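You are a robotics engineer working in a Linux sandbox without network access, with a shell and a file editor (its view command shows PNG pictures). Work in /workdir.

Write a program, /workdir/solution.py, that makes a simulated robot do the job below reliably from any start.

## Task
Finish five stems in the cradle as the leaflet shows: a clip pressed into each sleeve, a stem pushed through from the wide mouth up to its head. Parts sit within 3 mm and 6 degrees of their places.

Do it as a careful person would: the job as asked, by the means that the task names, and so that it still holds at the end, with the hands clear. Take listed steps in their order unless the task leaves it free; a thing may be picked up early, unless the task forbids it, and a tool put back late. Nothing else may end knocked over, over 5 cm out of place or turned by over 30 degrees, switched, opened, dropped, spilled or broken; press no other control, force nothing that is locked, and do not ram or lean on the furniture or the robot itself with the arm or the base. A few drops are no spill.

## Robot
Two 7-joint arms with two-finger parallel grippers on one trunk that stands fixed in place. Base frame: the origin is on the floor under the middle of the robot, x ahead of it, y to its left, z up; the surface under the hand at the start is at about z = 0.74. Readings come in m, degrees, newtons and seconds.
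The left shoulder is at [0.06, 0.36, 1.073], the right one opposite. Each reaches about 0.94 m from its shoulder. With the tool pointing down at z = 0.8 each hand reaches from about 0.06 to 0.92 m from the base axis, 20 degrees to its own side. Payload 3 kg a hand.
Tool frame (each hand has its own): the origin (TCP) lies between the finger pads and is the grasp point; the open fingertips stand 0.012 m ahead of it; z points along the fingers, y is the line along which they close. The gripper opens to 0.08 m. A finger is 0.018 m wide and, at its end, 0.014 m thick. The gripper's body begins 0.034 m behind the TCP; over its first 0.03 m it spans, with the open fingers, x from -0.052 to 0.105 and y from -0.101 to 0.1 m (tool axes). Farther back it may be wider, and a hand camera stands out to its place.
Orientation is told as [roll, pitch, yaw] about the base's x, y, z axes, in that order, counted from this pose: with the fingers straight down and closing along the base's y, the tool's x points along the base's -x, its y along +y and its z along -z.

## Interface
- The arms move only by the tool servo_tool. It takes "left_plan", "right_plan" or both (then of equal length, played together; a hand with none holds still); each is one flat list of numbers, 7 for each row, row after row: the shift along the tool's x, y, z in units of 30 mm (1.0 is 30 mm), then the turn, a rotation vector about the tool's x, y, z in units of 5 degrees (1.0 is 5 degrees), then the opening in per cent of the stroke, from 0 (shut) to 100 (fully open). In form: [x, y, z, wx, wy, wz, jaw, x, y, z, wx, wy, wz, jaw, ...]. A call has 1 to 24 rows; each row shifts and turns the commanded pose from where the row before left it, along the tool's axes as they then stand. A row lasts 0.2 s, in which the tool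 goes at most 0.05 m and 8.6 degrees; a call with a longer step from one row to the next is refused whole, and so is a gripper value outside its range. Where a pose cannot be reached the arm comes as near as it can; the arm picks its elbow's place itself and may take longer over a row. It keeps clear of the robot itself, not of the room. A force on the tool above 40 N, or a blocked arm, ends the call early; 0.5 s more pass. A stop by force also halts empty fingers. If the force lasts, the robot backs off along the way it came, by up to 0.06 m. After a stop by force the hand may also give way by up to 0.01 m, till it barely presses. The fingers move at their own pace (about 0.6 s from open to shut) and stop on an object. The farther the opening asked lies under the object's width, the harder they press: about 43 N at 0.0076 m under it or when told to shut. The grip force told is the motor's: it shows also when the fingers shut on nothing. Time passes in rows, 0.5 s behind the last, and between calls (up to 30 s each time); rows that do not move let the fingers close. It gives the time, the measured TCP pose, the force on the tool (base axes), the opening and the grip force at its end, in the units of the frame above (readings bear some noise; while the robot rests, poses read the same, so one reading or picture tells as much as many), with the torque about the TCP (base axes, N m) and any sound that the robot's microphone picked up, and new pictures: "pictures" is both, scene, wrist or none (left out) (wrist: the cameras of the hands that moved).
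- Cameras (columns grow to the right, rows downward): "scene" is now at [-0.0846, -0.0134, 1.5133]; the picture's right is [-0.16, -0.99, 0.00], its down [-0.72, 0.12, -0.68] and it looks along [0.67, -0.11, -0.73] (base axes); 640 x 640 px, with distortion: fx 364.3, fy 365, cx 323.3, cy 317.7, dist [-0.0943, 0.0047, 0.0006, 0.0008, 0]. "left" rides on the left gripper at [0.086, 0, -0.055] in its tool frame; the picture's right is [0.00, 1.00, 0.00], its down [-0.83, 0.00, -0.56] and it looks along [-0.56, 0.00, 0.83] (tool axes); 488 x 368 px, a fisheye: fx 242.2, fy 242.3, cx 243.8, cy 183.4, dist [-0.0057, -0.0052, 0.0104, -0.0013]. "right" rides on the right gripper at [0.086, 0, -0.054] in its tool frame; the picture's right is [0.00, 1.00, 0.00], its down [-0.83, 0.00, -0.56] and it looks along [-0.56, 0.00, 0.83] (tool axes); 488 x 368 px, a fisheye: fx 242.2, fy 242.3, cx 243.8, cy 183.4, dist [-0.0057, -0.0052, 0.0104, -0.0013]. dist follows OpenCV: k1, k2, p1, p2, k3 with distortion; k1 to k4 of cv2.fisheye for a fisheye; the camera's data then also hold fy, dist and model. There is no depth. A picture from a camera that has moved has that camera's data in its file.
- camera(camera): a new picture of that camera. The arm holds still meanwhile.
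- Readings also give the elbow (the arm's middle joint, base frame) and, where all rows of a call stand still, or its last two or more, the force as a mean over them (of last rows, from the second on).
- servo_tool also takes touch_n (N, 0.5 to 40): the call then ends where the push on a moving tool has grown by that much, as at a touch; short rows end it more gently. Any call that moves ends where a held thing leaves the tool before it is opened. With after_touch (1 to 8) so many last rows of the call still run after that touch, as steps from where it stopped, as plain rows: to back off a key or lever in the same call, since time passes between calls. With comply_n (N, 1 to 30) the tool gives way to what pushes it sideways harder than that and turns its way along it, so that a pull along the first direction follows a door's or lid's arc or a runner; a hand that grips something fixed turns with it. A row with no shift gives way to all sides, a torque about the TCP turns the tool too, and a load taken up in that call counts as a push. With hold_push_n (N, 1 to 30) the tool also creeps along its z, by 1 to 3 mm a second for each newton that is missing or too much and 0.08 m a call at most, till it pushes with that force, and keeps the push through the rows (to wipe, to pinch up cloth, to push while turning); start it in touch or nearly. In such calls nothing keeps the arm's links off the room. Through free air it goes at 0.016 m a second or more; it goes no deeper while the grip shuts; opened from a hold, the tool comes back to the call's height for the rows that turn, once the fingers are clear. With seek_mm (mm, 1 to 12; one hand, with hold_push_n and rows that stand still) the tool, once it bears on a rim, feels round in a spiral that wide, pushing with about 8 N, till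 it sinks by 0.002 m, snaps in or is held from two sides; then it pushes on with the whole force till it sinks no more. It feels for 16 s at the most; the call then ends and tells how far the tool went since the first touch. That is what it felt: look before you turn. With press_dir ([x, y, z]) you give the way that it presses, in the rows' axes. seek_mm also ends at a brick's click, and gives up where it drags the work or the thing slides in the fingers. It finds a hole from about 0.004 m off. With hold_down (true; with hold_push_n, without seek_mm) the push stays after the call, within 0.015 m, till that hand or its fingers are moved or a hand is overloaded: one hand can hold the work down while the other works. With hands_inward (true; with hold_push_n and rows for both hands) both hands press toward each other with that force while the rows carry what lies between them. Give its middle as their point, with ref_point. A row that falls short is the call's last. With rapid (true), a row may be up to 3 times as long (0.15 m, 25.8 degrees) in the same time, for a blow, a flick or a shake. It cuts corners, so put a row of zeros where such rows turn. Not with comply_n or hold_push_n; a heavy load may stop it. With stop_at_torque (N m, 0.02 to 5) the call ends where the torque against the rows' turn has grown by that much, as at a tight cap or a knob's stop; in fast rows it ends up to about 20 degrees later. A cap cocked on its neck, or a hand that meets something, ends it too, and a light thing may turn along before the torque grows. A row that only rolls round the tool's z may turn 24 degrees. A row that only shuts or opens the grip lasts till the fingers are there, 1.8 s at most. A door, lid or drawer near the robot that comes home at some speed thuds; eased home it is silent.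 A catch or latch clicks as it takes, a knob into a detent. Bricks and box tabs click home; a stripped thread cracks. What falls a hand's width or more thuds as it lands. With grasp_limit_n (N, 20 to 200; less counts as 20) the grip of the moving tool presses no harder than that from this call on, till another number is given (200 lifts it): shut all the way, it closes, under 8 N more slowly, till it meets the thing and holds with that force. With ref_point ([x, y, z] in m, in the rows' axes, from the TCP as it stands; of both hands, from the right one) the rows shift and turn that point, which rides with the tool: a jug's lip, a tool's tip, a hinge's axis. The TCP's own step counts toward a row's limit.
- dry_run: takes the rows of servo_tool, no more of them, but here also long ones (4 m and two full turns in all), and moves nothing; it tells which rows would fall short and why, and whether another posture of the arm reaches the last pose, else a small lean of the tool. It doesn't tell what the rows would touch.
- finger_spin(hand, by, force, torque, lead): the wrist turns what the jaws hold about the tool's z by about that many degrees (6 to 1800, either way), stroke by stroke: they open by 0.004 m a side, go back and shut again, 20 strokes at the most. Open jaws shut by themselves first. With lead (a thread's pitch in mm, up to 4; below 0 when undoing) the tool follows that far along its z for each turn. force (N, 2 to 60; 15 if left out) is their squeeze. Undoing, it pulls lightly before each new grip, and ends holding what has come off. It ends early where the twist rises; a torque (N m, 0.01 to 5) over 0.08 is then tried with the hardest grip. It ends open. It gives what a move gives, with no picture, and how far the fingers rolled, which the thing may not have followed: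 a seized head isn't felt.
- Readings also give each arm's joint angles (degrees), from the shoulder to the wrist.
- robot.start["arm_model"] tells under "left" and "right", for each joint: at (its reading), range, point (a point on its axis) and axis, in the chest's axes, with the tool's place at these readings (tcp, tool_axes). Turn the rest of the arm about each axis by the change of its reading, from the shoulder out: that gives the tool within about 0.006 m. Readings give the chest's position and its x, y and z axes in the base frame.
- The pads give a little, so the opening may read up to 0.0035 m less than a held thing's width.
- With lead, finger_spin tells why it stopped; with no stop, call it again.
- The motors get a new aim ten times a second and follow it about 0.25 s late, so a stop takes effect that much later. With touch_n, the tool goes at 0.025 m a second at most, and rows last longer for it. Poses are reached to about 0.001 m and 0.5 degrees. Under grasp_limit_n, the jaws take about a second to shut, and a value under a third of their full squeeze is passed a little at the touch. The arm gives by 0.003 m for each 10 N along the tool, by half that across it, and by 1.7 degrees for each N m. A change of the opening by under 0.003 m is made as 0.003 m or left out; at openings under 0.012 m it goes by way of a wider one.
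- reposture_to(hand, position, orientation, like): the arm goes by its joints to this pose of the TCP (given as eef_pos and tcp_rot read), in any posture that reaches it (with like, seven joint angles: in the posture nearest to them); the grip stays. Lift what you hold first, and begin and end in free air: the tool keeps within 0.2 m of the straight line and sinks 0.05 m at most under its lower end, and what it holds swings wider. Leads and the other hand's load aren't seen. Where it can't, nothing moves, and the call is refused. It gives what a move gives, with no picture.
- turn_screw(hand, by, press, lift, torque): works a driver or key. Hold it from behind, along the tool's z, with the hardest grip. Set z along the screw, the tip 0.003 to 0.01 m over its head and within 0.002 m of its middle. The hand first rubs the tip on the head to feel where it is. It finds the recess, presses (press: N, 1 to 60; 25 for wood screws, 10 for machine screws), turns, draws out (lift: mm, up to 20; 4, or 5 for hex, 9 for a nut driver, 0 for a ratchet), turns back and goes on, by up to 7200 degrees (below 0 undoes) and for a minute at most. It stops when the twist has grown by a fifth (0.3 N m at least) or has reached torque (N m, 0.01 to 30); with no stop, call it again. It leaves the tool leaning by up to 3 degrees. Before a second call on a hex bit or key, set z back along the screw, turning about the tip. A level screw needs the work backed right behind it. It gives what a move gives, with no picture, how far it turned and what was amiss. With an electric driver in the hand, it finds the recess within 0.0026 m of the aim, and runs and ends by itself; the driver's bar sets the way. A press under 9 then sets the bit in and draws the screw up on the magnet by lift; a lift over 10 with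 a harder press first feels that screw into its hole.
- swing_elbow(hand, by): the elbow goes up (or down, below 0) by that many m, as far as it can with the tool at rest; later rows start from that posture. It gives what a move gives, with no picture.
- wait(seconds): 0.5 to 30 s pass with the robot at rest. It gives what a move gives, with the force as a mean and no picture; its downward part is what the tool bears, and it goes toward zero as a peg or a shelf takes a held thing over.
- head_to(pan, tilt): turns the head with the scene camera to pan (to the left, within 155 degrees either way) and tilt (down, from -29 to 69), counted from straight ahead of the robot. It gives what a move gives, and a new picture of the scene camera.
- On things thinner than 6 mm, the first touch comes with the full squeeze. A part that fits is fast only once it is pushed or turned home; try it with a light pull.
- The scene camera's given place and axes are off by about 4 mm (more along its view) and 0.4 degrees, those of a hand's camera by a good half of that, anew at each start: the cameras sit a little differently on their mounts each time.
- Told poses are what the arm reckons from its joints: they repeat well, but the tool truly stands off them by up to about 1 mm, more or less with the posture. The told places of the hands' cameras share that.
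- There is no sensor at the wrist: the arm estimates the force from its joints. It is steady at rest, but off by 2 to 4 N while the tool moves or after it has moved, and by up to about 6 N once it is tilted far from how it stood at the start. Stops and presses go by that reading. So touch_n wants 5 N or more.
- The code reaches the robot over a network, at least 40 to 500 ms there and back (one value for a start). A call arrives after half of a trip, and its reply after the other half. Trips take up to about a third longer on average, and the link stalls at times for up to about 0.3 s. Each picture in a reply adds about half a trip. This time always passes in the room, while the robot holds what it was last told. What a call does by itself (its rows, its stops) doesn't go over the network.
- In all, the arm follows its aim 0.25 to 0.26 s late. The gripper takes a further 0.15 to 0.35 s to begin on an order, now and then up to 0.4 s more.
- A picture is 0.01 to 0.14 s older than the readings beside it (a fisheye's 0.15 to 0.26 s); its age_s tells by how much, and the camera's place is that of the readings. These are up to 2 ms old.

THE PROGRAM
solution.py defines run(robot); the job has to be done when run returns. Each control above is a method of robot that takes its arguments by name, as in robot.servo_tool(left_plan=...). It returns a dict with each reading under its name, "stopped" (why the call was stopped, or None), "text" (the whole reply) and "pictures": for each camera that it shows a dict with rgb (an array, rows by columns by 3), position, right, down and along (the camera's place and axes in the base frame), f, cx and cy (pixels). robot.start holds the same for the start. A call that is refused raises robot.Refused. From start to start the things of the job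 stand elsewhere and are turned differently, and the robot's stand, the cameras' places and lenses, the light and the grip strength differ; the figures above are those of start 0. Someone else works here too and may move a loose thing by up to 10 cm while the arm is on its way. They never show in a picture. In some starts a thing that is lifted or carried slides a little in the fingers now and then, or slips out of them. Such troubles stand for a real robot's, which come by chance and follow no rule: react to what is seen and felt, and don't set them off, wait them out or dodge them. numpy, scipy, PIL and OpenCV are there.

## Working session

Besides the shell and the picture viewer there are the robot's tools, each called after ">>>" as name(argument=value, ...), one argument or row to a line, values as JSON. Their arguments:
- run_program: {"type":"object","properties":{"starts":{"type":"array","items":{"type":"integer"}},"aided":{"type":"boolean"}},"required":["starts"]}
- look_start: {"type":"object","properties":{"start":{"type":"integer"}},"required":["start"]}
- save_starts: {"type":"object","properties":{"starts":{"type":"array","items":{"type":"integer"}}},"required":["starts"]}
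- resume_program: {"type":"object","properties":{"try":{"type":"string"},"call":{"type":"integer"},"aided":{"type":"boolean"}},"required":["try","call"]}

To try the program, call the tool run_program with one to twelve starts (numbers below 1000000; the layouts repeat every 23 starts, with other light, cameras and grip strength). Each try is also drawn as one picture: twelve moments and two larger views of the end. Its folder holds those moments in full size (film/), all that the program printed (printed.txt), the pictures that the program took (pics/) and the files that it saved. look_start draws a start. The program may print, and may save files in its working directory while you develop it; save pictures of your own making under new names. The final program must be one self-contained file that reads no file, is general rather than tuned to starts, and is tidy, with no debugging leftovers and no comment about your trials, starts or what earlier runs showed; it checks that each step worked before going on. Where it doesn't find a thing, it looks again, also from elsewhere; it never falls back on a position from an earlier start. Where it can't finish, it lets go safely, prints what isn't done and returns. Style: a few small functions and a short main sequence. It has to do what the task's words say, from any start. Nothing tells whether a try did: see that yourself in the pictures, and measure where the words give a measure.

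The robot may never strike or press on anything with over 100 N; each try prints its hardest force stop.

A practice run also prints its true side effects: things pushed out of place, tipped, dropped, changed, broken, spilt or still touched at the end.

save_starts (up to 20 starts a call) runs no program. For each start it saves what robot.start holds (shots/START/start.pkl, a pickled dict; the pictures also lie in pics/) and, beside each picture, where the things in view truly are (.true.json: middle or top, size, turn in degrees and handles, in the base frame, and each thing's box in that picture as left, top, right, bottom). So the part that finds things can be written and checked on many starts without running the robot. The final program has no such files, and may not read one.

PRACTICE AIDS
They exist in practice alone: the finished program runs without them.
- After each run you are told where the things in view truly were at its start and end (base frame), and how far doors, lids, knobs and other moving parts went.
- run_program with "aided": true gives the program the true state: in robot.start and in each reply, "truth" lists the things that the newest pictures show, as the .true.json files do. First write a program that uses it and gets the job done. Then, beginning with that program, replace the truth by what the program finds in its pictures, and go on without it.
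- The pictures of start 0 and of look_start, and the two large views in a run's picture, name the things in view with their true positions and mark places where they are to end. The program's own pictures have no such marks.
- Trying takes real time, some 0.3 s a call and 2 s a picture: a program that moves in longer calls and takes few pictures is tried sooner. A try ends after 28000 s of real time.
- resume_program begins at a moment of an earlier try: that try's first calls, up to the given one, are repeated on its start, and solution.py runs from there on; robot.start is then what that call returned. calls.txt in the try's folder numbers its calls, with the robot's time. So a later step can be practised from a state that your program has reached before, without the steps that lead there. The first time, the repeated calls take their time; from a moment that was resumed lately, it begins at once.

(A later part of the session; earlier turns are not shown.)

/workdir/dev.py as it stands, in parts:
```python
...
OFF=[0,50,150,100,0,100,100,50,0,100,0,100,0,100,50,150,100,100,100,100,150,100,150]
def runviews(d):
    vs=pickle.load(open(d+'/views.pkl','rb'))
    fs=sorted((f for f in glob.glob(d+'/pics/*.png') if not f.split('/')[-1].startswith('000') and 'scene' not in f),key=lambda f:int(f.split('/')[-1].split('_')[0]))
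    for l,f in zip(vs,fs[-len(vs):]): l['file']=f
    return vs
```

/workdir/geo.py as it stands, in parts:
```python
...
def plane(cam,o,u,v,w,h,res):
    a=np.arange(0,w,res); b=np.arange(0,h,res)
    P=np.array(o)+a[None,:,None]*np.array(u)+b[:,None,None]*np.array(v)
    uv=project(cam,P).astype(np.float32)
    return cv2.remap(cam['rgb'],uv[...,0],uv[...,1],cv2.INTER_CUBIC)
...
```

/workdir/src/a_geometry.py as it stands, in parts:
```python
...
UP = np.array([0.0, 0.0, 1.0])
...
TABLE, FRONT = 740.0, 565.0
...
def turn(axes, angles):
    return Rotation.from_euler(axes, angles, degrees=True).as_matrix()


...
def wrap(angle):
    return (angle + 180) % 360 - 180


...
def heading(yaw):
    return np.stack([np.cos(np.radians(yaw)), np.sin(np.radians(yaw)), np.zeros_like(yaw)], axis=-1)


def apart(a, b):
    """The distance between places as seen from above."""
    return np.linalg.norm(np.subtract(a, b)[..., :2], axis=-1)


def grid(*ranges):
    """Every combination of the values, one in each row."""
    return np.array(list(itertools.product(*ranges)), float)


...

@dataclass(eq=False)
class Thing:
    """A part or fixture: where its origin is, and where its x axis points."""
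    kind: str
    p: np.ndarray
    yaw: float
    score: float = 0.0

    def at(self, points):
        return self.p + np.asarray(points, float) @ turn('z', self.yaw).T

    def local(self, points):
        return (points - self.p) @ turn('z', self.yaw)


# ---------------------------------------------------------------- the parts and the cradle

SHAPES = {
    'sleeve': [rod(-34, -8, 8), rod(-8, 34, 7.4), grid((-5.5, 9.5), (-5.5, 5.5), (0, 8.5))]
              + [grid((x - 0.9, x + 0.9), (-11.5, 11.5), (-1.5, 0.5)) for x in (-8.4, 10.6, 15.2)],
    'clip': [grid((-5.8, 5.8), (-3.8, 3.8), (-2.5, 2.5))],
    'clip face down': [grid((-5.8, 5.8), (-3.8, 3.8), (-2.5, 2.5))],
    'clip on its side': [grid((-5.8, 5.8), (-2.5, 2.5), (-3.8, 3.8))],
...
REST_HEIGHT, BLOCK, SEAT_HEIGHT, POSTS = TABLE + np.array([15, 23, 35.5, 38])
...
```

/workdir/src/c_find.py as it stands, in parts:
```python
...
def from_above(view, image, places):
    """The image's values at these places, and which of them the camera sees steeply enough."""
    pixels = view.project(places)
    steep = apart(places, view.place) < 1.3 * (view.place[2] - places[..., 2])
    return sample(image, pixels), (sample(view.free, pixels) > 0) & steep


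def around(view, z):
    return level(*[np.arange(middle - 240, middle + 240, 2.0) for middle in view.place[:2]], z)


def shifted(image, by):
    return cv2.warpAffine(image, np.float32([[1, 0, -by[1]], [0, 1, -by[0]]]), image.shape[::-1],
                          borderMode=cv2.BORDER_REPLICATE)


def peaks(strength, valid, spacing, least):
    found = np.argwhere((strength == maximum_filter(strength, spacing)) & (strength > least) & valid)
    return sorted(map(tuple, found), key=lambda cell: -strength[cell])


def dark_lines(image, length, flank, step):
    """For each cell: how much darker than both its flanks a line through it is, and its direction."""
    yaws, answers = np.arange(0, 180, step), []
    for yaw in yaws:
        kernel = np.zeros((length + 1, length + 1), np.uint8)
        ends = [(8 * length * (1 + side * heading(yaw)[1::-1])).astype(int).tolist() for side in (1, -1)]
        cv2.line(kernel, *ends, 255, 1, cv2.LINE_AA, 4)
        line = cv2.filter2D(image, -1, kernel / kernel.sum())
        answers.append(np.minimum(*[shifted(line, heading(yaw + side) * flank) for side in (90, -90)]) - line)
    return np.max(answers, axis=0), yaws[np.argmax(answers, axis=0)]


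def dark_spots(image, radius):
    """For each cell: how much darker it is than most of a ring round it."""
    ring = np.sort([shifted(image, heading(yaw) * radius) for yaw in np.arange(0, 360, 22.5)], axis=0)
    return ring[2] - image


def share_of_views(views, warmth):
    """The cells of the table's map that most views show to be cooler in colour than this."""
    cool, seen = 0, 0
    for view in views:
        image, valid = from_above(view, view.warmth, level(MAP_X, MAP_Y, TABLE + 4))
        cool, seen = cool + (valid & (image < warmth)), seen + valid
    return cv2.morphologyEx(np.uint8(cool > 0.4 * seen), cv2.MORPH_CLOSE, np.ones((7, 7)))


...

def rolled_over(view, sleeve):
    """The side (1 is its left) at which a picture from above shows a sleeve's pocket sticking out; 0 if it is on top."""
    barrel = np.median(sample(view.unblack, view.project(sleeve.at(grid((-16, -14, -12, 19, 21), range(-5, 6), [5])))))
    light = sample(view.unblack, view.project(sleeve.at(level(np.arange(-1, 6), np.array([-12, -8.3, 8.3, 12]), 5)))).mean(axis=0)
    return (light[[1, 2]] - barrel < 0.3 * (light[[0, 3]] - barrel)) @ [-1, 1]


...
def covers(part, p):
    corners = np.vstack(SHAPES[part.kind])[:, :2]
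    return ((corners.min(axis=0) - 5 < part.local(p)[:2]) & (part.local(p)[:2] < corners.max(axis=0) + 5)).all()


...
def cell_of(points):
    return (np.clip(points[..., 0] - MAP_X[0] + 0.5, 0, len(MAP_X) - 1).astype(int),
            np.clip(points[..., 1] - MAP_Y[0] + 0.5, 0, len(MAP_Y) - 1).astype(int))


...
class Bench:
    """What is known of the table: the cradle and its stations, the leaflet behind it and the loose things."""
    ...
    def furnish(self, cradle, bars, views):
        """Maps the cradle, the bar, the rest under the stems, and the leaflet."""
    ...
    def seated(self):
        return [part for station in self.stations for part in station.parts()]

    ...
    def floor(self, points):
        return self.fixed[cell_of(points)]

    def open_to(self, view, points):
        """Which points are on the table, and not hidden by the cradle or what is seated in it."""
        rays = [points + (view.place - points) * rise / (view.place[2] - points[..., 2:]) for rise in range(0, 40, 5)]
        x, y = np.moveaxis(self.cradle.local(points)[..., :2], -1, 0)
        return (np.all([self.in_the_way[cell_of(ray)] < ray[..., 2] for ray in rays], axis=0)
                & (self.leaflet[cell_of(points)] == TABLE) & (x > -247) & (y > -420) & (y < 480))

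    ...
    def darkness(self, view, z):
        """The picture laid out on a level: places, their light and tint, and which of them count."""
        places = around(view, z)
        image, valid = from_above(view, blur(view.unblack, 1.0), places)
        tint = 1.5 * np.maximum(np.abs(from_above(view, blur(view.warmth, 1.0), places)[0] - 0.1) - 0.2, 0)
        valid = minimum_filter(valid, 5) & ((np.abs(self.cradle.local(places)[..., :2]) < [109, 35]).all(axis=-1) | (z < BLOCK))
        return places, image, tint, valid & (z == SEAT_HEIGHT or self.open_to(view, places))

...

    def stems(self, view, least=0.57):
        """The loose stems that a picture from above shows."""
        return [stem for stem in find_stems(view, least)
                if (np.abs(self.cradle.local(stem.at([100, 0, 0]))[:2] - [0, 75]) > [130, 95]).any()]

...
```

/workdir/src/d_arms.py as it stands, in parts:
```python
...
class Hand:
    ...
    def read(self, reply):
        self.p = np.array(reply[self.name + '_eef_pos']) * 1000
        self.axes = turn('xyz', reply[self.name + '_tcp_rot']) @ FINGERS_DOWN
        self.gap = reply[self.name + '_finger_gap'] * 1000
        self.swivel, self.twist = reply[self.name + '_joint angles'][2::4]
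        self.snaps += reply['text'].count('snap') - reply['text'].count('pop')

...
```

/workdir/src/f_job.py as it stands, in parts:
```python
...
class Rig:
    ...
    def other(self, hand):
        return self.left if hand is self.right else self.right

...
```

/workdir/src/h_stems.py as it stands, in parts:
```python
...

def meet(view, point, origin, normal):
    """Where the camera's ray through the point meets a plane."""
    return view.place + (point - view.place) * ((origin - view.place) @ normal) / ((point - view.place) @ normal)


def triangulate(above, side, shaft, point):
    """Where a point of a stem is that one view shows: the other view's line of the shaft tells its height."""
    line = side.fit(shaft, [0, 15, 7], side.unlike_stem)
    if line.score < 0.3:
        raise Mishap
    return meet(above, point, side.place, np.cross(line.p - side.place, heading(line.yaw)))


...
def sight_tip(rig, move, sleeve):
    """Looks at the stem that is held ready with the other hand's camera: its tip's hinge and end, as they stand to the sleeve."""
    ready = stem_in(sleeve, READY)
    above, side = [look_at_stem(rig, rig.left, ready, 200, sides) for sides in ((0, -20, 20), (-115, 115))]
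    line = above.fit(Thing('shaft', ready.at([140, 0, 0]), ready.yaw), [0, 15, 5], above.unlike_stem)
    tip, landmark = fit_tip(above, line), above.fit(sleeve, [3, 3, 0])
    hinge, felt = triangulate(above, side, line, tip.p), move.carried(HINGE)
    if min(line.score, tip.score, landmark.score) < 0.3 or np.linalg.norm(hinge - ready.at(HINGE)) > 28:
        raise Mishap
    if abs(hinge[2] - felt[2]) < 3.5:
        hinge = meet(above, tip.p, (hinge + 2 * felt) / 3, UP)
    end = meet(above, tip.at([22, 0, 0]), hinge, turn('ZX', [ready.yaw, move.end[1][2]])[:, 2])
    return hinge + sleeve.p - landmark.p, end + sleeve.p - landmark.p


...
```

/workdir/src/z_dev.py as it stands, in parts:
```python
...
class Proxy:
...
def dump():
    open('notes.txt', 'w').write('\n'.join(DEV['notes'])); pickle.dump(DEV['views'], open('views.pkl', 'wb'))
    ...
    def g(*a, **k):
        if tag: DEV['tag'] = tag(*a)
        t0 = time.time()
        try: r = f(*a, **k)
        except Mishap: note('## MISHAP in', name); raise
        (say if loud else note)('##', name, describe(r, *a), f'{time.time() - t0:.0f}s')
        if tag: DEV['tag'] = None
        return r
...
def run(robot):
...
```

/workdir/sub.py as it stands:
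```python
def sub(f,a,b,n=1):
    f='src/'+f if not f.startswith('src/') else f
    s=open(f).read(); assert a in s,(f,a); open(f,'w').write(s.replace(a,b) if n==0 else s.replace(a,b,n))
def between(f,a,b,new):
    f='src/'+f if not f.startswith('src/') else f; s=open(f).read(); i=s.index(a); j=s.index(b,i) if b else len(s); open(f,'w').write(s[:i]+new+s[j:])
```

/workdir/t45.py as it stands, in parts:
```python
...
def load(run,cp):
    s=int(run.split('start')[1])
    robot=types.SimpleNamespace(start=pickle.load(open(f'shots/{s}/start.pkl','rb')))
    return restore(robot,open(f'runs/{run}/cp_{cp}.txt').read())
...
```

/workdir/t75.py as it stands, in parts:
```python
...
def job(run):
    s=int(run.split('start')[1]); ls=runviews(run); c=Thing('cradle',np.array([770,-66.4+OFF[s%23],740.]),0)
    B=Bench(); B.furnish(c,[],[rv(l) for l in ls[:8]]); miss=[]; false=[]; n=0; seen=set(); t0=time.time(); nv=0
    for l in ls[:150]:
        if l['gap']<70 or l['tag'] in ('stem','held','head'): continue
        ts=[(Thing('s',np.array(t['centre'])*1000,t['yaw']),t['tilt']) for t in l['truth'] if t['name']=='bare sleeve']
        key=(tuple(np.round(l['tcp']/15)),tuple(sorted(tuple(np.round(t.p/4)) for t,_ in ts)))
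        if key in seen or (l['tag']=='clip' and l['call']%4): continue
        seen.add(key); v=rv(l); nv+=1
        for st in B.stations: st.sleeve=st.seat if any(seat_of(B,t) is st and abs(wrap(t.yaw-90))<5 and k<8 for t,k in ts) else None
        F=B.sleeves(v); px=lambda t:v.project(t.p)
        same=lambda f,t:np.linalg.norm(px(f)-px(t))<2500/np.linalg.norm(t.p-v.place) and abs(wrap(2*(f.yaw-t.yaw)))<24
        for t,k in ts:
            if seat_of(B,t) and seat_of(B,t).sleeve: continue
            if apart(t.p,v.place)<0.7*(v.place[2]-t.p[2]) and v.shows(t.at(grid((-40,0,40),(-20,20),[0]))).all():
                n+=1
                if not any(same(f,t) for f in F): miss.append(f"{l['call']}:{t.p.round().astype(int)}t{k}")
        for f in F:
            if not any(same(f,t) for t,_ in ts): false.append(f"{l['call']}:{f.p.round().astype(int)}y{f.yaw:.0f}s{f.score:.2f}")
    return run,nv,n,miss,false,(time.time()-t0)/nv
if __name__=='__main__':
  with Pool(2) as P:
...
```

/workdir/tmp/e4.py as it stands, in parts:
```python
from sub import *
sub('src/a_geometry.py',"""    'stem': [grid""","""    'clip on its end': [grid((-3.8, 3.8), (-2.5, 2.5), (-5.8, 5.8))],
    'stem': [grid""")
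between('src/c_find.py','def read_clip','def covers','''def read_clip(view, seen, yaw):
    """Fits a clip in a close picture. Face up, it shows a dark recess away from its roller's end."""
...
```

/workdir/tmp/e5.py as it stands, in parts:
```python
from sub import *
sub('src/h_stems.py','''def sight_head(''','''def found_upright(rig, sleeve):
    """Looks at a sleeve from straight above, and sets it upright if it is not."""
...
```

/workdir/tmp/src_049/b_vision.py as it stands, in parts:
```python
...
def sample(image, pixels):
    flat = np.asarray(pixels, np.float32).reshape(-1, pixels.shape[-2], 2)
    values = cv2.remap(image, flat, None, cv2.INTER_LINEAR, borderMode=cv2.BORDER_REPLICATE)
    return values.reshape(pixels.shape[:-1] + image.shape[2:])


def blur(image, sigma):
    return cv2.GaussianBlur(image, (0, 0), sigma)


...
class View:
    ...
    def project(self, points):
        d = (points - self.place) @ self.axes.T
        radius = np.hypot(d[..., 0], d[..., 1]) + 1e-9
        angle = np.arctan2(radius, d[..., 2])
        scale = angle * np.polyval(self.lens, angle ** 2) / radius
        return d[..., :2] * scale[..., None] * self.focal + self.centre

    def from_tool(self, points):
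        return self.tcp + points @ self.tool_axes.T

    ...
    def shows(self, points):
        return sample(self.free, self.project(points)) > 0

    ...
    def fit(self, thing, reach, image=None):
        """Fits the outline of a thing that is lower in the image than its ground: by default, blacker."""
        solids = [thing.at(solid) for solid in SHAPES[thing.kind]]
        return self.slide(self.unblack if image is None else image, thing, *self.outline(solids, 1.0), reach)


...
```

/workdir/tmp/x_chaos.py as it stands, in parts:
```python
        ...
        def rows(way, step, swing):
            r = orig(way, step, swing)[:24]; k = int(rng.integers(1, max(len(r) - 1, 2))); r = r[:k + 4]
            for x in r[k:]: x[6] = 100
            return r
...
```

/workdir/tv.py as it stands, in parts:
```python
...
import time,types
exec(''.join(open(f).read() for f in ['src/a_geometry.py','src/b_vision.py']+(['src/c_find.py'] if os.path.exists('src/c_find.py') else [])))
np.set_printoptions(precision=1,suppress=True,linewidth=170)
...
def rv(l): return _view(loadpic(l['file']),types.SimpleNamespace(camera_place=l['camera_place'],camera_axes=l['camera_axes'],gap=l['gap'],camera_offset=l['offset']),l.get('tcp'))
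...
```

View /workdir/tmp/m.png

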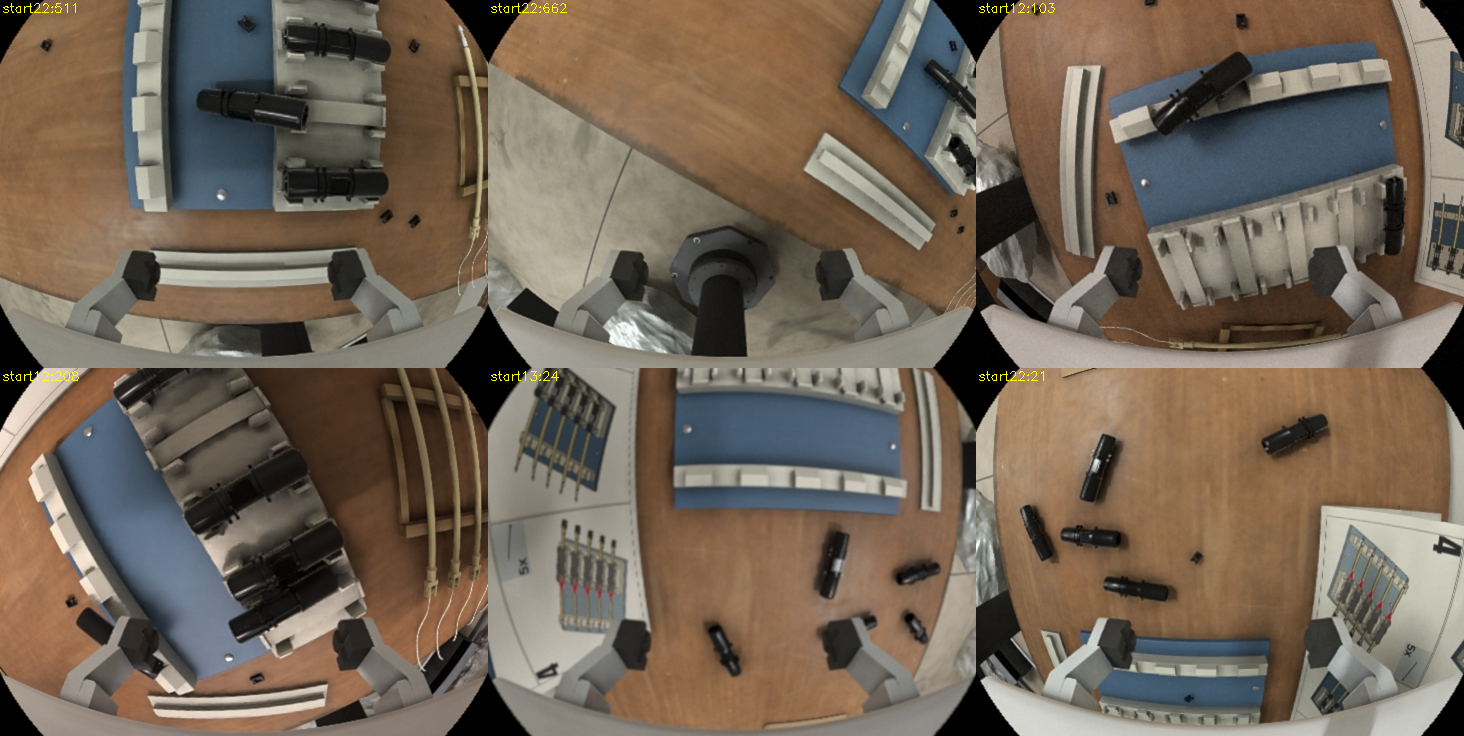

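```bash
cd /workdir; cp -r src tmp/src_051; cat > t76.py <<'E'
from tv import *
from multiprocessing import Pool
import sys
def dark_lines2(image, length, flank, step):
    yaws, answers = np.arange(0, 180, step), []
    for yaw in yaws:
        kernel = np.zeros((length + 1, length + 1), np.uint8)
        ends = [(8 * length * (1 + side * heading(yaw)[1::-1])).astype(int).tolist() for side in (1, -1)]
        cv2.line(kernel, *ends, 255, 1, cv2.LINE_AA, 4)
        line = cv2.filter2D(image, -1, kernel / kernel.sum())
        answers.append(np.mean([shifted(line, heading(yaw + side) * flank) for side in (90, -90)],axis=0) - line)
    return np.max(answers, axis=0), yaws[np.argmax(answers, axis=0)]
def on_level(view,p,z): return view.place + (p - view.place) * (view.place[2] - z) / (view.place[2] - p[2])
def fit_sleeve(view,s):
    rough=view.fit(s,[14,5,10])
    return max((view.fit(replace(rough, yaw=rough.yaw + flip), [3, 2, 4]) for flip in (0, 180)), key=score_of)
def cands(B,view):
    places = around(view, BLOCK)
    image, valid = from_above(view, blur(view.unblack, 1.0), places)
    tint = 1.5 * np.maximum(np.abs(from_above(view, blur(view.warmth, 1.0), places)[0] - 0.1) - 0.2, 0)
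    valid=minimum_filter(valid,5); ground=np.median(image[valid]); image=np.where(valid,np.minimum(image,ground),ground)
    strength,yaws=dark_lines2(blur(image,1.0),30,6.5,10); out=[]
    for cell in peaks(strength-tint,valid,7,0.3):
        p=on_level(view,places[cell],748); x,y,_=B.cradle.local(p)
        if not (B.leaflet[cell_of(p)]==TABLE or abs(x)<116) or not(x>-247 and -420<y<480): continue
        if any(covers(o,on_level(view,p,SEAT_HEIGHT)) for o in B.seated()): continue
        fits=[fit_sleeve(view,Thing('sleeve',on_level(view,p,z),yaws[cell])) for z in (748,756,766,777)]
        f=max(fits,key=score_of)
        body=view.project(f.at(grid(range(-30,31,3),(-4,0,4),[5])))
        out.append((f,[round(g.score,2) for g in fits],float((strength-tint)[cell]),float(ground-np.percentile(sample(view.unblack,body),70))))
    return out
def seat_of(B,t): return next((st for st in B.stations if np.linalg.norm(t.p-st.seat.p)<5),None)
def job(run):
    s=int(run.split('start')[1]); ls=runviews(run); c=Thing('cradle',np.array([770,-66.4+OFF[s%23],740.]),0)
    B=Bench(); B.furnish(c,[],[rv(l) for l in ls[:8]]); rows=[]; seen=set()
    for l in ls[:150]:
        if l['gap']<70 or l['tag'] in ('stem','held','head'): continue
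        ts=[(Thing('s',np.array(t['centre'])*1000,t['yaw']),t['tilt']) for t in l['truth'] if t['name']=='bare sleeve']
        key=(tuple(np.round(l['tcp']/25)),tuple(sorted(tuple(np.round(t.p/4)) for t,_ in ts)))
        if key in seen or (l['tag']=='clip' and l['call']%6): continue
        seen.add(key); v=rv(l)
        for st in B.stations: st.sleeve=st.seat if any(seat_of(B,t) is st and abs(wrap(t.yaw-90))<5 and k<8 for t,k in ts) else None
        F=cands(B,v); px=lambda t:v.project(t.p)
        same=lambda f,t:np.linalg.norm(px(f)-px(t))<2000/np.linalg.norm(t.p-v.place) and abs(wrap(2*(f.yaw-t.yaw)))<24
        for t,k in ts:
            if seat_of(B,t) and seat_of(B,t).sleeve: continue
            if apart(t.p,v.place)<0.7*(v.place[2]-t.p[2]) and v.shows(t.at(grid((-40,0,40),(-20,20),[0]))).all():
                m=max([c for c in F if same(c[0],t)],key=lambda c:c[0].score,default=None)
                rows.append(('T',run[5:],l['call'],t.p,k,m and (m[0].p,m[0].score,*m[1:])))
        for c in F:
            if not any(same(c[0],t) for t,_ in ts):
                near=min([np.linalg.norm(px(c[0])-px(t))*np.linalg.norm(t.p-v.place)/242 for t,_ in ts]+[99])
                rows.append(('F',run[5:],l['call'],c[0].p,near,(c[0].p,c[0].score,*c[1:])))
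    return rows
if __name__=='__main__':
  with Pool(2) as P: R=sum(P.map(job,sorted(sum([glob.glob('runs/'+a) for a in sys.argv[1:]],[]))),[])
  pickle.dump(R,open('tmp/r76.pkl','wb'))
E
time python t76.py '051_start1[123]' '051_start22' '049_start12'; cat > t77.py <<'E'
import pickle,numpy as np
np.set_printoptions(precision=2,suppress=True,linewidth=170)
R=pickle.load(open('tmp/r76.pkl','rb'))
T=[r for r in R if r[0]=='T']; F=[r for r in R if r[0]=='F']
print(len(T),len(F),'missed',[(r[1],r[2],r[3].round()) for r in T if not r[5]][:12])
T=[r for r in T if r[5]]
for k,name in((1,'score'),(3,'strength'),(4,'black')): print(name,np.percentile([r[5][k] for r in T],[0,2,10,50,90]),np.percentile([r[5][k] for r in F],[50,90,98,100]))
sh=lambda r:print(r[1],r[2],r[3].round(),round(r[4]),r[5][0][2].round(),r[5][2],'%.2f %.2f'%r[5][3:])
for r in sorted(T,key=lambda r:r[5][1])[:10]: sh(r)
print()
for r in sorted([r for r in F if r[5][4]>0.8],key=lambda r:-r[5][1])[:16]: sh(r)
E
python t77.py
```

```text
203 1861 missed [('051_start22', 47, array([743., 297., 748.])), ('051_start22', 47, array([726., 303., 765.])), ('051_start22', 215, array([743., 297., 748.])), ('051_start22', 218, array([743., 297., 748.])), ('051_start22', 224, array([743., 297., 748.])), ('051_start22', 304, array([742., 299., 748.])), ('051_start22', 307, array([742., 299., 748.])), ('051_start22', 310, array([742., 299., 748.])), ('051_start22', 313, array([742., 299., 748.])), ('051_start22', 316, array([742., 299., 748.])), ('051_start22', 505, array([726., 139., 771.]))]
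score [0.32 0.37 0.45 0.62 0.71] [0.25 0.37 0.48 0.73]
strength [0.49 0.69 0.84 1.16 1.34] [0.42 0.76 0.96 1.19]
black [0.69 0.9  1.24 1.46 1.61] [0.43 0.78 1.32 1.87]
051_start13 96 [634. 272. 750.] 23 756.0 [np.float32(0.32), np.float32(0.32), np.float32(0.31), np.float32(0.28)] 1.02 1.56
051_start13 64 [606. 249. 748.] 0 748.0 [np.float32(0.33), np.float32(0.28), np.float32(0.24), np.float32(0.25)] 0.90 1.05
051_start22 508 [726. 139. 771.] 68 748.0 [np.float32(0.36), np.float32(0.36), np.float32(0.32), np.float32(0.36)] 1.15 1.24
051_start22 511 [726. 139. 771.] 68 766.0 [np.float32(0.31), np.float32(0.35), np.float32(0.37), np.float32(0.36)] 0.78 1.34
051_start22 535 [726. 139. 771.] 68 756.0 [np.float32(0.33), np.float32(0.37), np.float32(0.35), np.float32(0.35)] 0.79 1.32
051_start12 235 [702. -54. 777.] 120 766.0 [np.float32(0.35), np.float32(0.37), np.float32(0.38), np.float32(0.3)] 0.49 1.57
051_start22 496 [726. 139. 771.] 68 748.0 [np.float32(0.38), np.float32(0.37), np.float32(0.35), np.float32(0.35)] 1.06 1.32
051_start22 517 [726. 139. 771.] 68 756.0 [np.float32(0.37), np.float32(0.4), np.float32(0.38), np.float32(0.36)] 0.87 1.42
051_start22 636 [726. 139. 771.] 68 756.0 [np.float32(0.38), np.float32(0.41), np.float32(0.37), np.float32(0.34)] 0.89 1.28
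051_start13 24 [729. 238. 748.] 0 756.0 [np.float32(0.4), np.float32(0.42), np.float32(0.35), np.float32(0.31)] 1.08 0.73

049_start12 666 [860. -66. 777.] 99 777.0 [np.float32(0.57), np.float32(0.58), np.float32(0.62), np.float32(0.73)] 0.99 0.84
049_start12 666 [726. -67. 777.] 99 777.0 [np.float32(0.4), np.float32(0.47), np.float32(0.6), np.float32(0.69)] 1.03 1.42
051_start12 229 [672. -53. 748.] 16 748.0 [np.float32(0.68), np.float32(0.45), np.float32(0.42), np.float32(0.38)] 0.66 0.88
051_start22 591 [558. 115. 777.] 90 777.0 [np.float32(0.45), np.float32(0.62), np.float32(0.66), np.float32(0.66)] 0.54 0.89
049_start12 666 [815. -67. 777.] 99 777.0 [np.float32(0.45), np.float32(0.46), np.float32(0.56), np.float32(0.66)] 1.01 1.30
049_start12 11 [889. 188. 748.] 12 748.0 [np.float32(0.65), np.float32(0.64), np.float32(0.57), np.float32(0.5)] 0.93 0.86
051_start12 11 [889. 186. 748.] 13 748.0 [np.float32(0.63), np.float32(0.6), np.float32(0.54), np.float32(0.49)] 0.88 0.82
051_start13 30 [530.  96. 756.] 99 756.0 [np.float32(0.61), np.float32(0.63), np.float32(0.62), np.float32(0.59)] 0.40 0.95
051_start22 30 [714. 319. 777.] 9 777.0 [np.float32(0.6), np.float32(0.57), np.float32(0.55), np.float32(0.61)] 0.83 1.14
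049_start12 666 [770. -67. 777.] 99 777.0 [np.float32(0.47), np.float32(0.47), np.float32(0.55), np.float32(0.61)] 0.86 1.42
049_start12 666 [770. -67. 777.] 99 777.0 [np.float32(0.47), np.float32(0.47), np.float32(0.55), np.float32(0.61)] 0.86 1.43
051_start22 662 [745. 131. 748.] 11 748.0 [np.float32(0.6), np.float32(0.56), np.float32(0.53), np.float32(0.48)] 0.75 0.95
049_start12 666 [681. -67. 777.] 99 777.0 [np.float32(0.37), np.float32(0.41), np.float32(0.51), np.float32(0.59)] 0.92 1.42
051_start22 499 [701. 143. 748.] 5 748.0 [np.float32(0.57), np.float32(0.47), np.float32(0.49), np.float32(0.47)] 0.94 1.39
051_start22 585 [715. 134. 756.] 5 756.0 [np.float32(0.54), np.float32(0.57), np.float32(0.56), np.float32(0.52)] 0.96 1.06
051_start22 597 [556. 130. 777.] 99 777.0 [np.float32(0.46), np.float32(0.48), np.float32(0.52), np.float32(0.57)] 0.86 0.90
real	9m12.245s
user	17m50.865s
sys	0m10.108s
```

```bash
cd /workdir; cat sub.py; cat > tmp/e52.py <<'E'
from sub import *
A,B,C,H='src/a_geometry.py','src/b_vision.py','src/c_find.py','src/h_stems.py'
between(A,'@dataclass(eq=False)\nclass Thing','# ---------------------------------------------------------------- the parts',
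'''@dataclass(eq=False)
class Thing:
    """A part or fixture: where its origin is, where its x axis points, and how far that dips."""
    kind: str
    p: np.ndarray
    yaw: float
    score: float = 0.0
    dip: float = 0.0

    def at(self, points):
        return self.p + np.asarray(points, float) @ turn('ZY', [self.yaw, self.dip]).T

    def local(self, points):
        return (points - self.p) @ turn('ZY', [self.yaw, self.dip])


''')
sub(B,'''    def from_tool(self, points):''','''    def meet(self, point, origin, normal=UP):
        """Where the camera's ray through the point meets a plane."""
        return self.place + (point - self.place) * ((origin - self.place) @ normal) / ((point - self.place) @ normal)

    def from_tool(self, points):''')
sub(H,'''def meet(view, point, origin, normal):
    """Where the camera's ray through the point meets a plane."""
    return view.place + (point - view.place) * ((origin - view.place) @ normal) / ((point - view.place) @ normal)


''','')
s=open(H).read().replace('meet(above, ','above.meet(').replace('(hinge + 2 * felt) / 3, UP)','(hinge + 2 * felt) / 3)'); open(H,'w').write(s)
sub(C,'''def dark_lines(image, length, flank, step):
    """For each cell: how much darker than both its flanks a line through it is, and its direction."""''','''def dark_lines(image, length, flank, step, of_flanks=np.min):
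    """For each cell: how much darker than its flanks a line through it is, and its direction."""''')
sub(C,'np.minimum(*[shifted(line, heading(yaw + side) * flank) for side in (90, -90)]) - line','of_flanks([shifted(line, heading(yaw + side) * flank) for side in (90, -90)], axis=0) - line')
sub(C,'''def rolled_over(view, sleeve):''','''def fit_sleeve(view, sleeve):
    rough = view.fit(sleeve, [14, 5, 10])
    return max((view.fit(replace(rough, yaw=rough.yaw + flip), [3, 2, 4]) for flip in (0, 180)), key=score_of)


def perched(above, side, sleeve):
    """A sleeve that may lie on something, at the height and dip that best fit a picture from above and one from a side."""
    def fitted(z, dip):
        seen = above.fit(replace(sleeve, p=above.meet(sleeve.p, z * UP), dip=dip), [8, 2, 4])
        return replace(seen, score=(seen.score + side.fit(seen, [2, 1, 1]).score) / 2)

    best = max((fitted(z, dip) for z, dip in grid(TABLE + np.arange(8, 57, 4), range(-36, 37, 9))), key=score_of)
    level_ = fitted(sleeve.p[2], 0)
    return level_ if level_.score > best.score - 0.04 else best


def rolled_over(view, sleeve):''')
between(C,'    def open_to(self, view, points):','    def stems(self, view, least=0.57):',
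'''    def on_table(self, points):
        x, y = np.moveaxis(self.cradle.local(points)[..., :2], -1, 0)
        return (self.leaflet[cell_of(points)] == TABLE) & (x > -247) & (y > -420) & (y < 480)

    def open_to(self, view, points):
        """Which points are on the table, and not hidden by the cradle or what is seated in it."""
        rays = [points + (view.place - points) * rise / (view.place[2] - points[..., 2:]) for rise in range(0, 40, 5)]
        return np.all([self.in_the_way[cell_of(ray)] < ray[..., 2] for ray in rays], axis=0) & self.on_table(points)

    def resting(self, view, kind, p, yaw):
        """The part that is seen in the direction of p, lying on whatever is there."""
        return Thing(kind, view.meet(p, min(self.floor(p) - SHAPES[kind][0][:, 2].min(), SEAT_HEIGHT) * UP), yaw)

    def sleeves(self, view):
        """The loose sleeves that a picture from above shows."""
        places, image, tint, valid = darkness(view, BLOCK)
        black = np.clip(np.where(valid, image + tint - np.median(image[valid]), 0), -1.3, -0.5)
        strength, yaws = dark_lines(blur(black, 1.0), 30, 7, 10, np.mean)
        fits, found, seated = [], [], self.seated()
        for cell in peaks(strength, valid, 7, 0.3):
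            sleeve = self.resting(view, 'sleeve', places[cell], yaws[cell])
            if self.on_table(sleeve.p) and not any(covers(other, view.meet(sleeve.p, other.p)) for other in seated):
                fits.append(fit_sleeve(view, sleeve))
        for sleeve in sorted(fits, key=score_of, reverse=True):
            if sleeve.score > 0.25 and not any(covers(other, view.meet(sleeve.p, other.p)) for other in seated + found):
                found.append(sleeve)
        return found

    def dark_parts(self, view):
        """The loose sleeves and clips that a picture from above shows."""
        found = self.sleeves(view)
        for z in (TABLE + 5, BLOCK + 2.5):
            places, image, tint, valid = darkness(view, z)
            valid &= self.open_to(view, places) & ((np.abs(self.cradle.local(places)[..., :2]) < [109, 35]).all(axis=-1) | (z < BLOCK))
            if z > BLOCK and valid.any():
                image[~valid] = np.median(image[valid])
            strength = dark_spots(blur(image, 0.7), 5.5) - tint
            for cell in peaks(strength, valid, 7, 0.55):
                clip = replace(self.resting(view, 'clip', places[cell], 0), score=strength[cell] / 2.5)
                if not any(covers(other, clip.p) for other in found):
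                    found.append(clip)
        return found

''')
sub(C,'''def share_of_views(views, warmth):''','''def darkness(view, z):
    """The picture laid out on a level: places, their light and tint, and which of them the camera sees well."""
    places = around(view, z)
    image, valid = from_above(view, blur(view.unblack, 1.0), places)
    tint = 1.5 * np.maximum(np.abs(from_above(view, blur(view.warmth, 1.0), places)[0] - 0.1) - 0.2, 0)
    return places, image, tint, minimum_filter(valid, 5)


def share_of_views(views, warmth):''')
E
PYTHONPATH=. python tmp/e52.py; time python t75.py '051*' '049_start1[28]'
```

```text
def sub(f,a,b,n=1):
    f='src/'+f if not f.startswith('src/') else f
    s=open(f).read(); assert a in s,(f,a); open(f,'w').write(s.replace(a,b) if n==0 else s.replace(a,b,n))
def between(f,a,b,new):
    f='src/'+f if not f.startswith('src/') else f; s=open(f).read(); i=s.index(a); j=s.index(b,i) if b else len(s); open(f,'w').write(s[:i]+new+s[j:])
049_start12 44 30 0.36s MISS 0 FALSE 19 4:[ 744 -101  748]y-1s0.40 11:[888 189 748]y-64s0.66 24:[825 306 748]y103s0.35 30:[768  40 756]y1s0.27 30:[849  40 756]y1s0.25
049_start18 37 23 0.31s MISS 0 FALSE 15 4:[729  -9 748]y-178s0.42 11:[850 -11 748]y1s0.32 11:[749 -10 748]y179s0.27 14:[791 -11 748]y1s0.38 18:[774 197 748]y-0s0.33
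051_start11 55 29 0.33s MISS 0 FALSE 34 11:[730 142 756]y180s0.37 11:[851 -14 748]y1s0.34 14:[833 -14 748]y179s0.41 14:[784 142 756]y1s0.39 14:[749 -14 748]y180s0.35
051_start12 65 35 0.37s MISS 0 FALSE 33 4:[ 746 -101  748]y-1s0.41 11:[889 187 748]y-65s0.63 24:[824 305 748]y102s0.35 86:[521 181 748]y-91s0.30 124:[522 198 748]y89s0.28
051_start13 50 43 0.36s MISS 1 96:[634 272 750]t23 FALSE 15 11:[848 -13 748]y180s0.33 11:[707 -12 748]y179s0.26 14:[790 -13 748]y1s0.38 14:[718 -13 748]y1s0.33 21:[583 325 748]y-34s0.45
051_start18 74 47 0.30s MISS 0 FALSE 24 4:[686  -9 748]y-179s0.43 11:[850 -11 748]y1s0.32 14:[792 -11 748]y1s0.38 18:[774 197 748]y-0s0.33 49:[696 286 748]y49s0.31multiprocessing.pool.RemoteTraceback: 
"""
Traceback (most recent call last):
  File "/workdir/t75.py", line 15, in job
    F=B.sleeves(v); px=lambda t:v.project(t.p)
  File "<string>", line 587, in sleeves
  File "<string>", line 412, in fit_sleeve
  File "<string>", line 245, in fit
  File "<string>", line 239, in slide
  File "<string>", line 231, in align
  File "<string>", line 142, in sample
cv2.error: OpenCV(4.12.0) /io/opencv/modules/imgproc/src/imgwarp.cpp:1713: error: (-215:Assertion failed) dst.cols < SHRT_MAX && dst.rows < SHRT_MAX && src.cols < SHRT_MAX && src.rows < SHRT_MAX in function 'remap'

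"""

The above exception was the direct cause of the following exception:

Traceback (most recent call last):
  File "/workdir/t75.py", line 27, in <module>
    for r,nv,n,m,f,dt in P.imap(job,sorted(sum([glob.glob('runs/'+a) for a in sys.argv[1:]],[]))): print(r[5:],nv,n,f'{dt:.2f}s','MISS',len(m),*m[:5],'FALSE',len(f),*f[:5],flush=True)
                         ~~~~~~^^^^^^^^^^^^^^^^^^^^^^^^^^^^^^^^^^^^^^^^^^^^^^^^^^^^^^^^^^^^^^^^^^
cv2.error: OpenCV(4.12.0) /io/opencv/modules/imgproc/src/imgwarp.cpp:1713: error: (-215:Assertion failed) dst.cols < SHRT_MAX && dst.rows < SHRT_MAX && src.cols < SHRT_MAX && src.rows < SHRT_MAX in function 'remap'


real	1m5.874s
user	2m8.504s
sys	0m1.849s
```

```bash
cd /workdir; cat > tmp/e53.py <<'E'
from sub import *
B,C='src/b_vision.py','src/c_find.py'
sub(B,'''    values = cv2.remap(image, flat, None, cv2.INTER_LINEAR, borderMode=cv2.BORDER_REPLICATE)
    return values.reshape(pixels.shape[:-1] + image.shape[2:])''','''    values = [cv2.remap(image, flat[first:first + 30000], None, cv2.INTER_LINEAR, borderMode=cv2.BORDER_REPLICATE)
              for first in range(0, len(flat), 30000)]
    return np.concatenate(values).reshape(pixels.shape[:-1] + image.shape[2:])''')
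sub(C,'''        black = np.clip(np.where(valid, image + tint - np.median(image[valid]), 0), -1.3, -0.5)
        strength, yaws = dark_lines(blur(black, 1.0), 30, 7, 10, np.mean)
''','''        ground = np.median(image[valid])
        strength, yaws = dark_lines(blur(np.clip((image + tint - ground) * valid, -1.3, -0.5), 1.0), 30, 7, 10, np.mean)
''')
sub(C,'''            if sleeve.score > 0.25 and not any(''','''            black = ground - np.percentile(sample(view.unblack, view.project(sleeve.at(grid(range(-30, 31, 3), (-5, 0, 5), [5])))), 70)
            sleeve.black = black
            if sleeve.score > 0.25 and not any(''')
E
PYTHONPATH=. python tmp/e53.py; python - <<'E'
s=open('t75.py').read()
s=s.replace("                if not any(same(f,t) for f in F): miss","                good+=[(round(f.score+0.5*f.black,2),l['call'],round(float(f.score),2),k) for f in F if same(f,t)]\n                if not any(same(f,t) for f in F): miss").replace("miss=[];","miss=[]; good=[];")
s=s.replace('''false.append(f"{l['call']}:{f.p.round().astype(int)}y{f.yaw:.0f}s{f.score:.2f}")''','''false.append(f"{f.score+0.5*f.black:.2f}/{l['call']}:{f.p.round().astype(int)}s{f.score:.2f}"+'N'*any(apart(t.p,v.meet(f.p,t.p))<25 for t,_ in ts))''')
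s=s.replace("return run,nv,n,miss,false,","return run,nv,n,miss+['GOOD']+[str([float(x) for x in g]) for g in sorted(good)[:2]],sorted([f for f in false if f[-1]!='N' and not '666:' in f and not '373:' in f],reverse=True),").replace('*m[:5]','*m[-5:]').replace('*f[:5]','*f[:4]')
open('t75b.py','w').write(s)
E
time python t75b.py '051*' '049_start1[28]' '050*' 2>&1 | cut -c1-330
```

```text
049_start12 44 30 0.37s MISS 3 GOOD [0.9700000286102295, 91.0, 0.63, 0.0] [1.1200000047683716, 212.0, 0.6, 176.0] FALSE 13 1.28/1583:[521 -15 748]s0.52 1.21/179:[522 -51 748]s0.45 0.99/24:[825 306 748]s0.35 0.75/158:[754  81 748]s0.42
049_start18 37 23 0.33s MISS 3 GOOD [1.1799999475479126, 24.0, 0.68, 0.0] [1.2400000095367432, 21.0, 0.61, 0.0] FALSE 10 1.18/370:[679  59 776]s0.42 0.97/52:[522 270 748]s0.45 0.74/4:[729  -9 748]s0.42 0.69/14:[791 -11 748]s0.38
050_start0 31 38 0.59s MISS 3 GOOD [1.2300000190734863, 261.0, 0.55, 138.0] [1.2400000095367432, 242.0, 0.57, 138.0] FALSE 4 0.65/4:[ 694 -108  748]s0.37 0.64/4:[ 742 -108  748]s0.36 0.64/246:[522 134 748]s0.26 0.51/261:[810  92 748]s0.26
050_start13 29 32 0.51s MISS 3 GOOD [0.9900000095367432, 24.0, 0.39, 0.0] [1.1299999952316284, 27.0, 0.6, 0.0] FALSE 4 0.72/14:[790 -13 748]s0.39 0.62/14:[698 -13 748]s0.33 0.62/11:[848 -13 748]s0.33 0.45/11:[704 -12 748]s0.25
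050_start14 23 23 0.60s MISS 3 GOOD [0.9100000262260437, 27.0, 0.52, 0.0] [0.9599999785423279, 39.0, 0.5, 0.0] FALSE 8 0.78/4:[795 -57 748]s0.47 0.75/4:[702 -58 748]s0.43 0.69/97:[521 183 748]s0.35 0.69/121:[521 177 748]s0.33
050_start19 27 28 0.62s MISS 3 GOOD [0.9100000262260437, 21.0, 0.51, 0.0] [1.2699999809265137, 27.0, 0.63, 0.0] FALSE 4 0.70/14:[832 -13 748]s0.40 0.56/11:[852 -14 748]s0.30 0.46/33:[681 195 748]s0.27 0.29/21:[616 309 748]s0.27
050_start21 31 30 0.53s MISS 3 GOOD [1.0499999523162842, 24.0, 0.58, 0.0] [1.190000057220459, 190.0, 0.51, 90.0] FALSE 4 1.03/139:[521 168 748]s0.50 0.73/14:[818 -13 748]s0.40 0.68/14:[754 -13 748]s0.34 0.62/11:[846 -14 748]s0.35
050_start6 31 32 0.51s MISS 3 GOOD [0.8899999856948853, 24.0, 0.52, 0.0] [1.1200000047683716, 258.0, 0.47, 42.0] FALSE 7 0.76/33:[521 -60 748]s0.29 0.66/14:[795 -14 748]s0.37 0.65/272:[763 -13 748]s0.30 0.65/254:[769 -13 748]s0.30
051_start11 55 29 0.39s MISS 3 GOOD [0.8700000047683716, 24.0, 0.53, 0.0] [1.1299999952316284, 36.0, 0.57, 0.0] FALSE 32 0.96/30:[523  89 748]s0.45 0.90/301:[610 236 748]s0.34 0.90/234:[522 382 748]s0.36 0.75/266:[612 236 748]s0.34
051_start12 65 35 0.41s MISS 3 GOOD [1.0700000524520874, 381.0, 0.49, 0.0] [1.090000033378601, 235.0, 0.3, 120.0] FALSE 29 1.03/211:[522 -57 748]s0.43 1.01/24:[824 305 748]s0.35 1.01/185:[522 -58 748]s0.43 0.85/124:[522 198 748]s0.28
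051_start13 50 43 0.40s MISS 4 96:[634 272 750]t23 GOOD [0.8799999952316284, 64.0, 0.33, 0.0] [1.0199999809265137, 24.0, 0.4, 0.0] FALSE 13 0.95/118:[521 175 748]s0.37 0.92/64:[521 152 748]s0.34 0.72/14:[790 -13 748]s0.38 0.64/175:[692  -4 748]s0.40
051_start18 74 47 0.30s MISS 3 GOOD [1.0800000429153442, 59.0, 0.69, 0.0] [1.1100000143051147, 73.0, 0.55, 0.0] FALSE 23 1.15/690:[523  38 748]s0.71 1.05/423:[522  37 748]s0.42 1.04/378:[522 272 748]s0.49 0.75/4:[686  -9 748]s0.43
051_start20 87 17 0.24s MISS 3 GOOD [1.100000023841858, 150.0, 0.54, 0.0] [1.309999942779541, 72.0, 0.64, 0.0] FALSE 26 1.10/540:[522 -42 748]s0.36 0.95/591:[ 522 -149  748]s0.36 0.89/30:[521 148 748]s0.46 0.82/313:[708  39 748]s0.34
051_start22 107 80 0.22s MISS 19 316:[742 299 748]t0 505:[726 139 771]t68 GOOD [0.8799999952316284, 21.0, 0.51, 0.0] [0.9700000286102295, 508.0, 0.36, 68.0] FALSE 26 1.14/520:[521  89 748]s0.39 1.12/633:[521 105 748]s0.42 1.10/609:[521 113 748]s0.41 1.02/496:[522  72 748]s0.37
real	2m24.533s
user	4m32.748s
sys	0m6.395s
```

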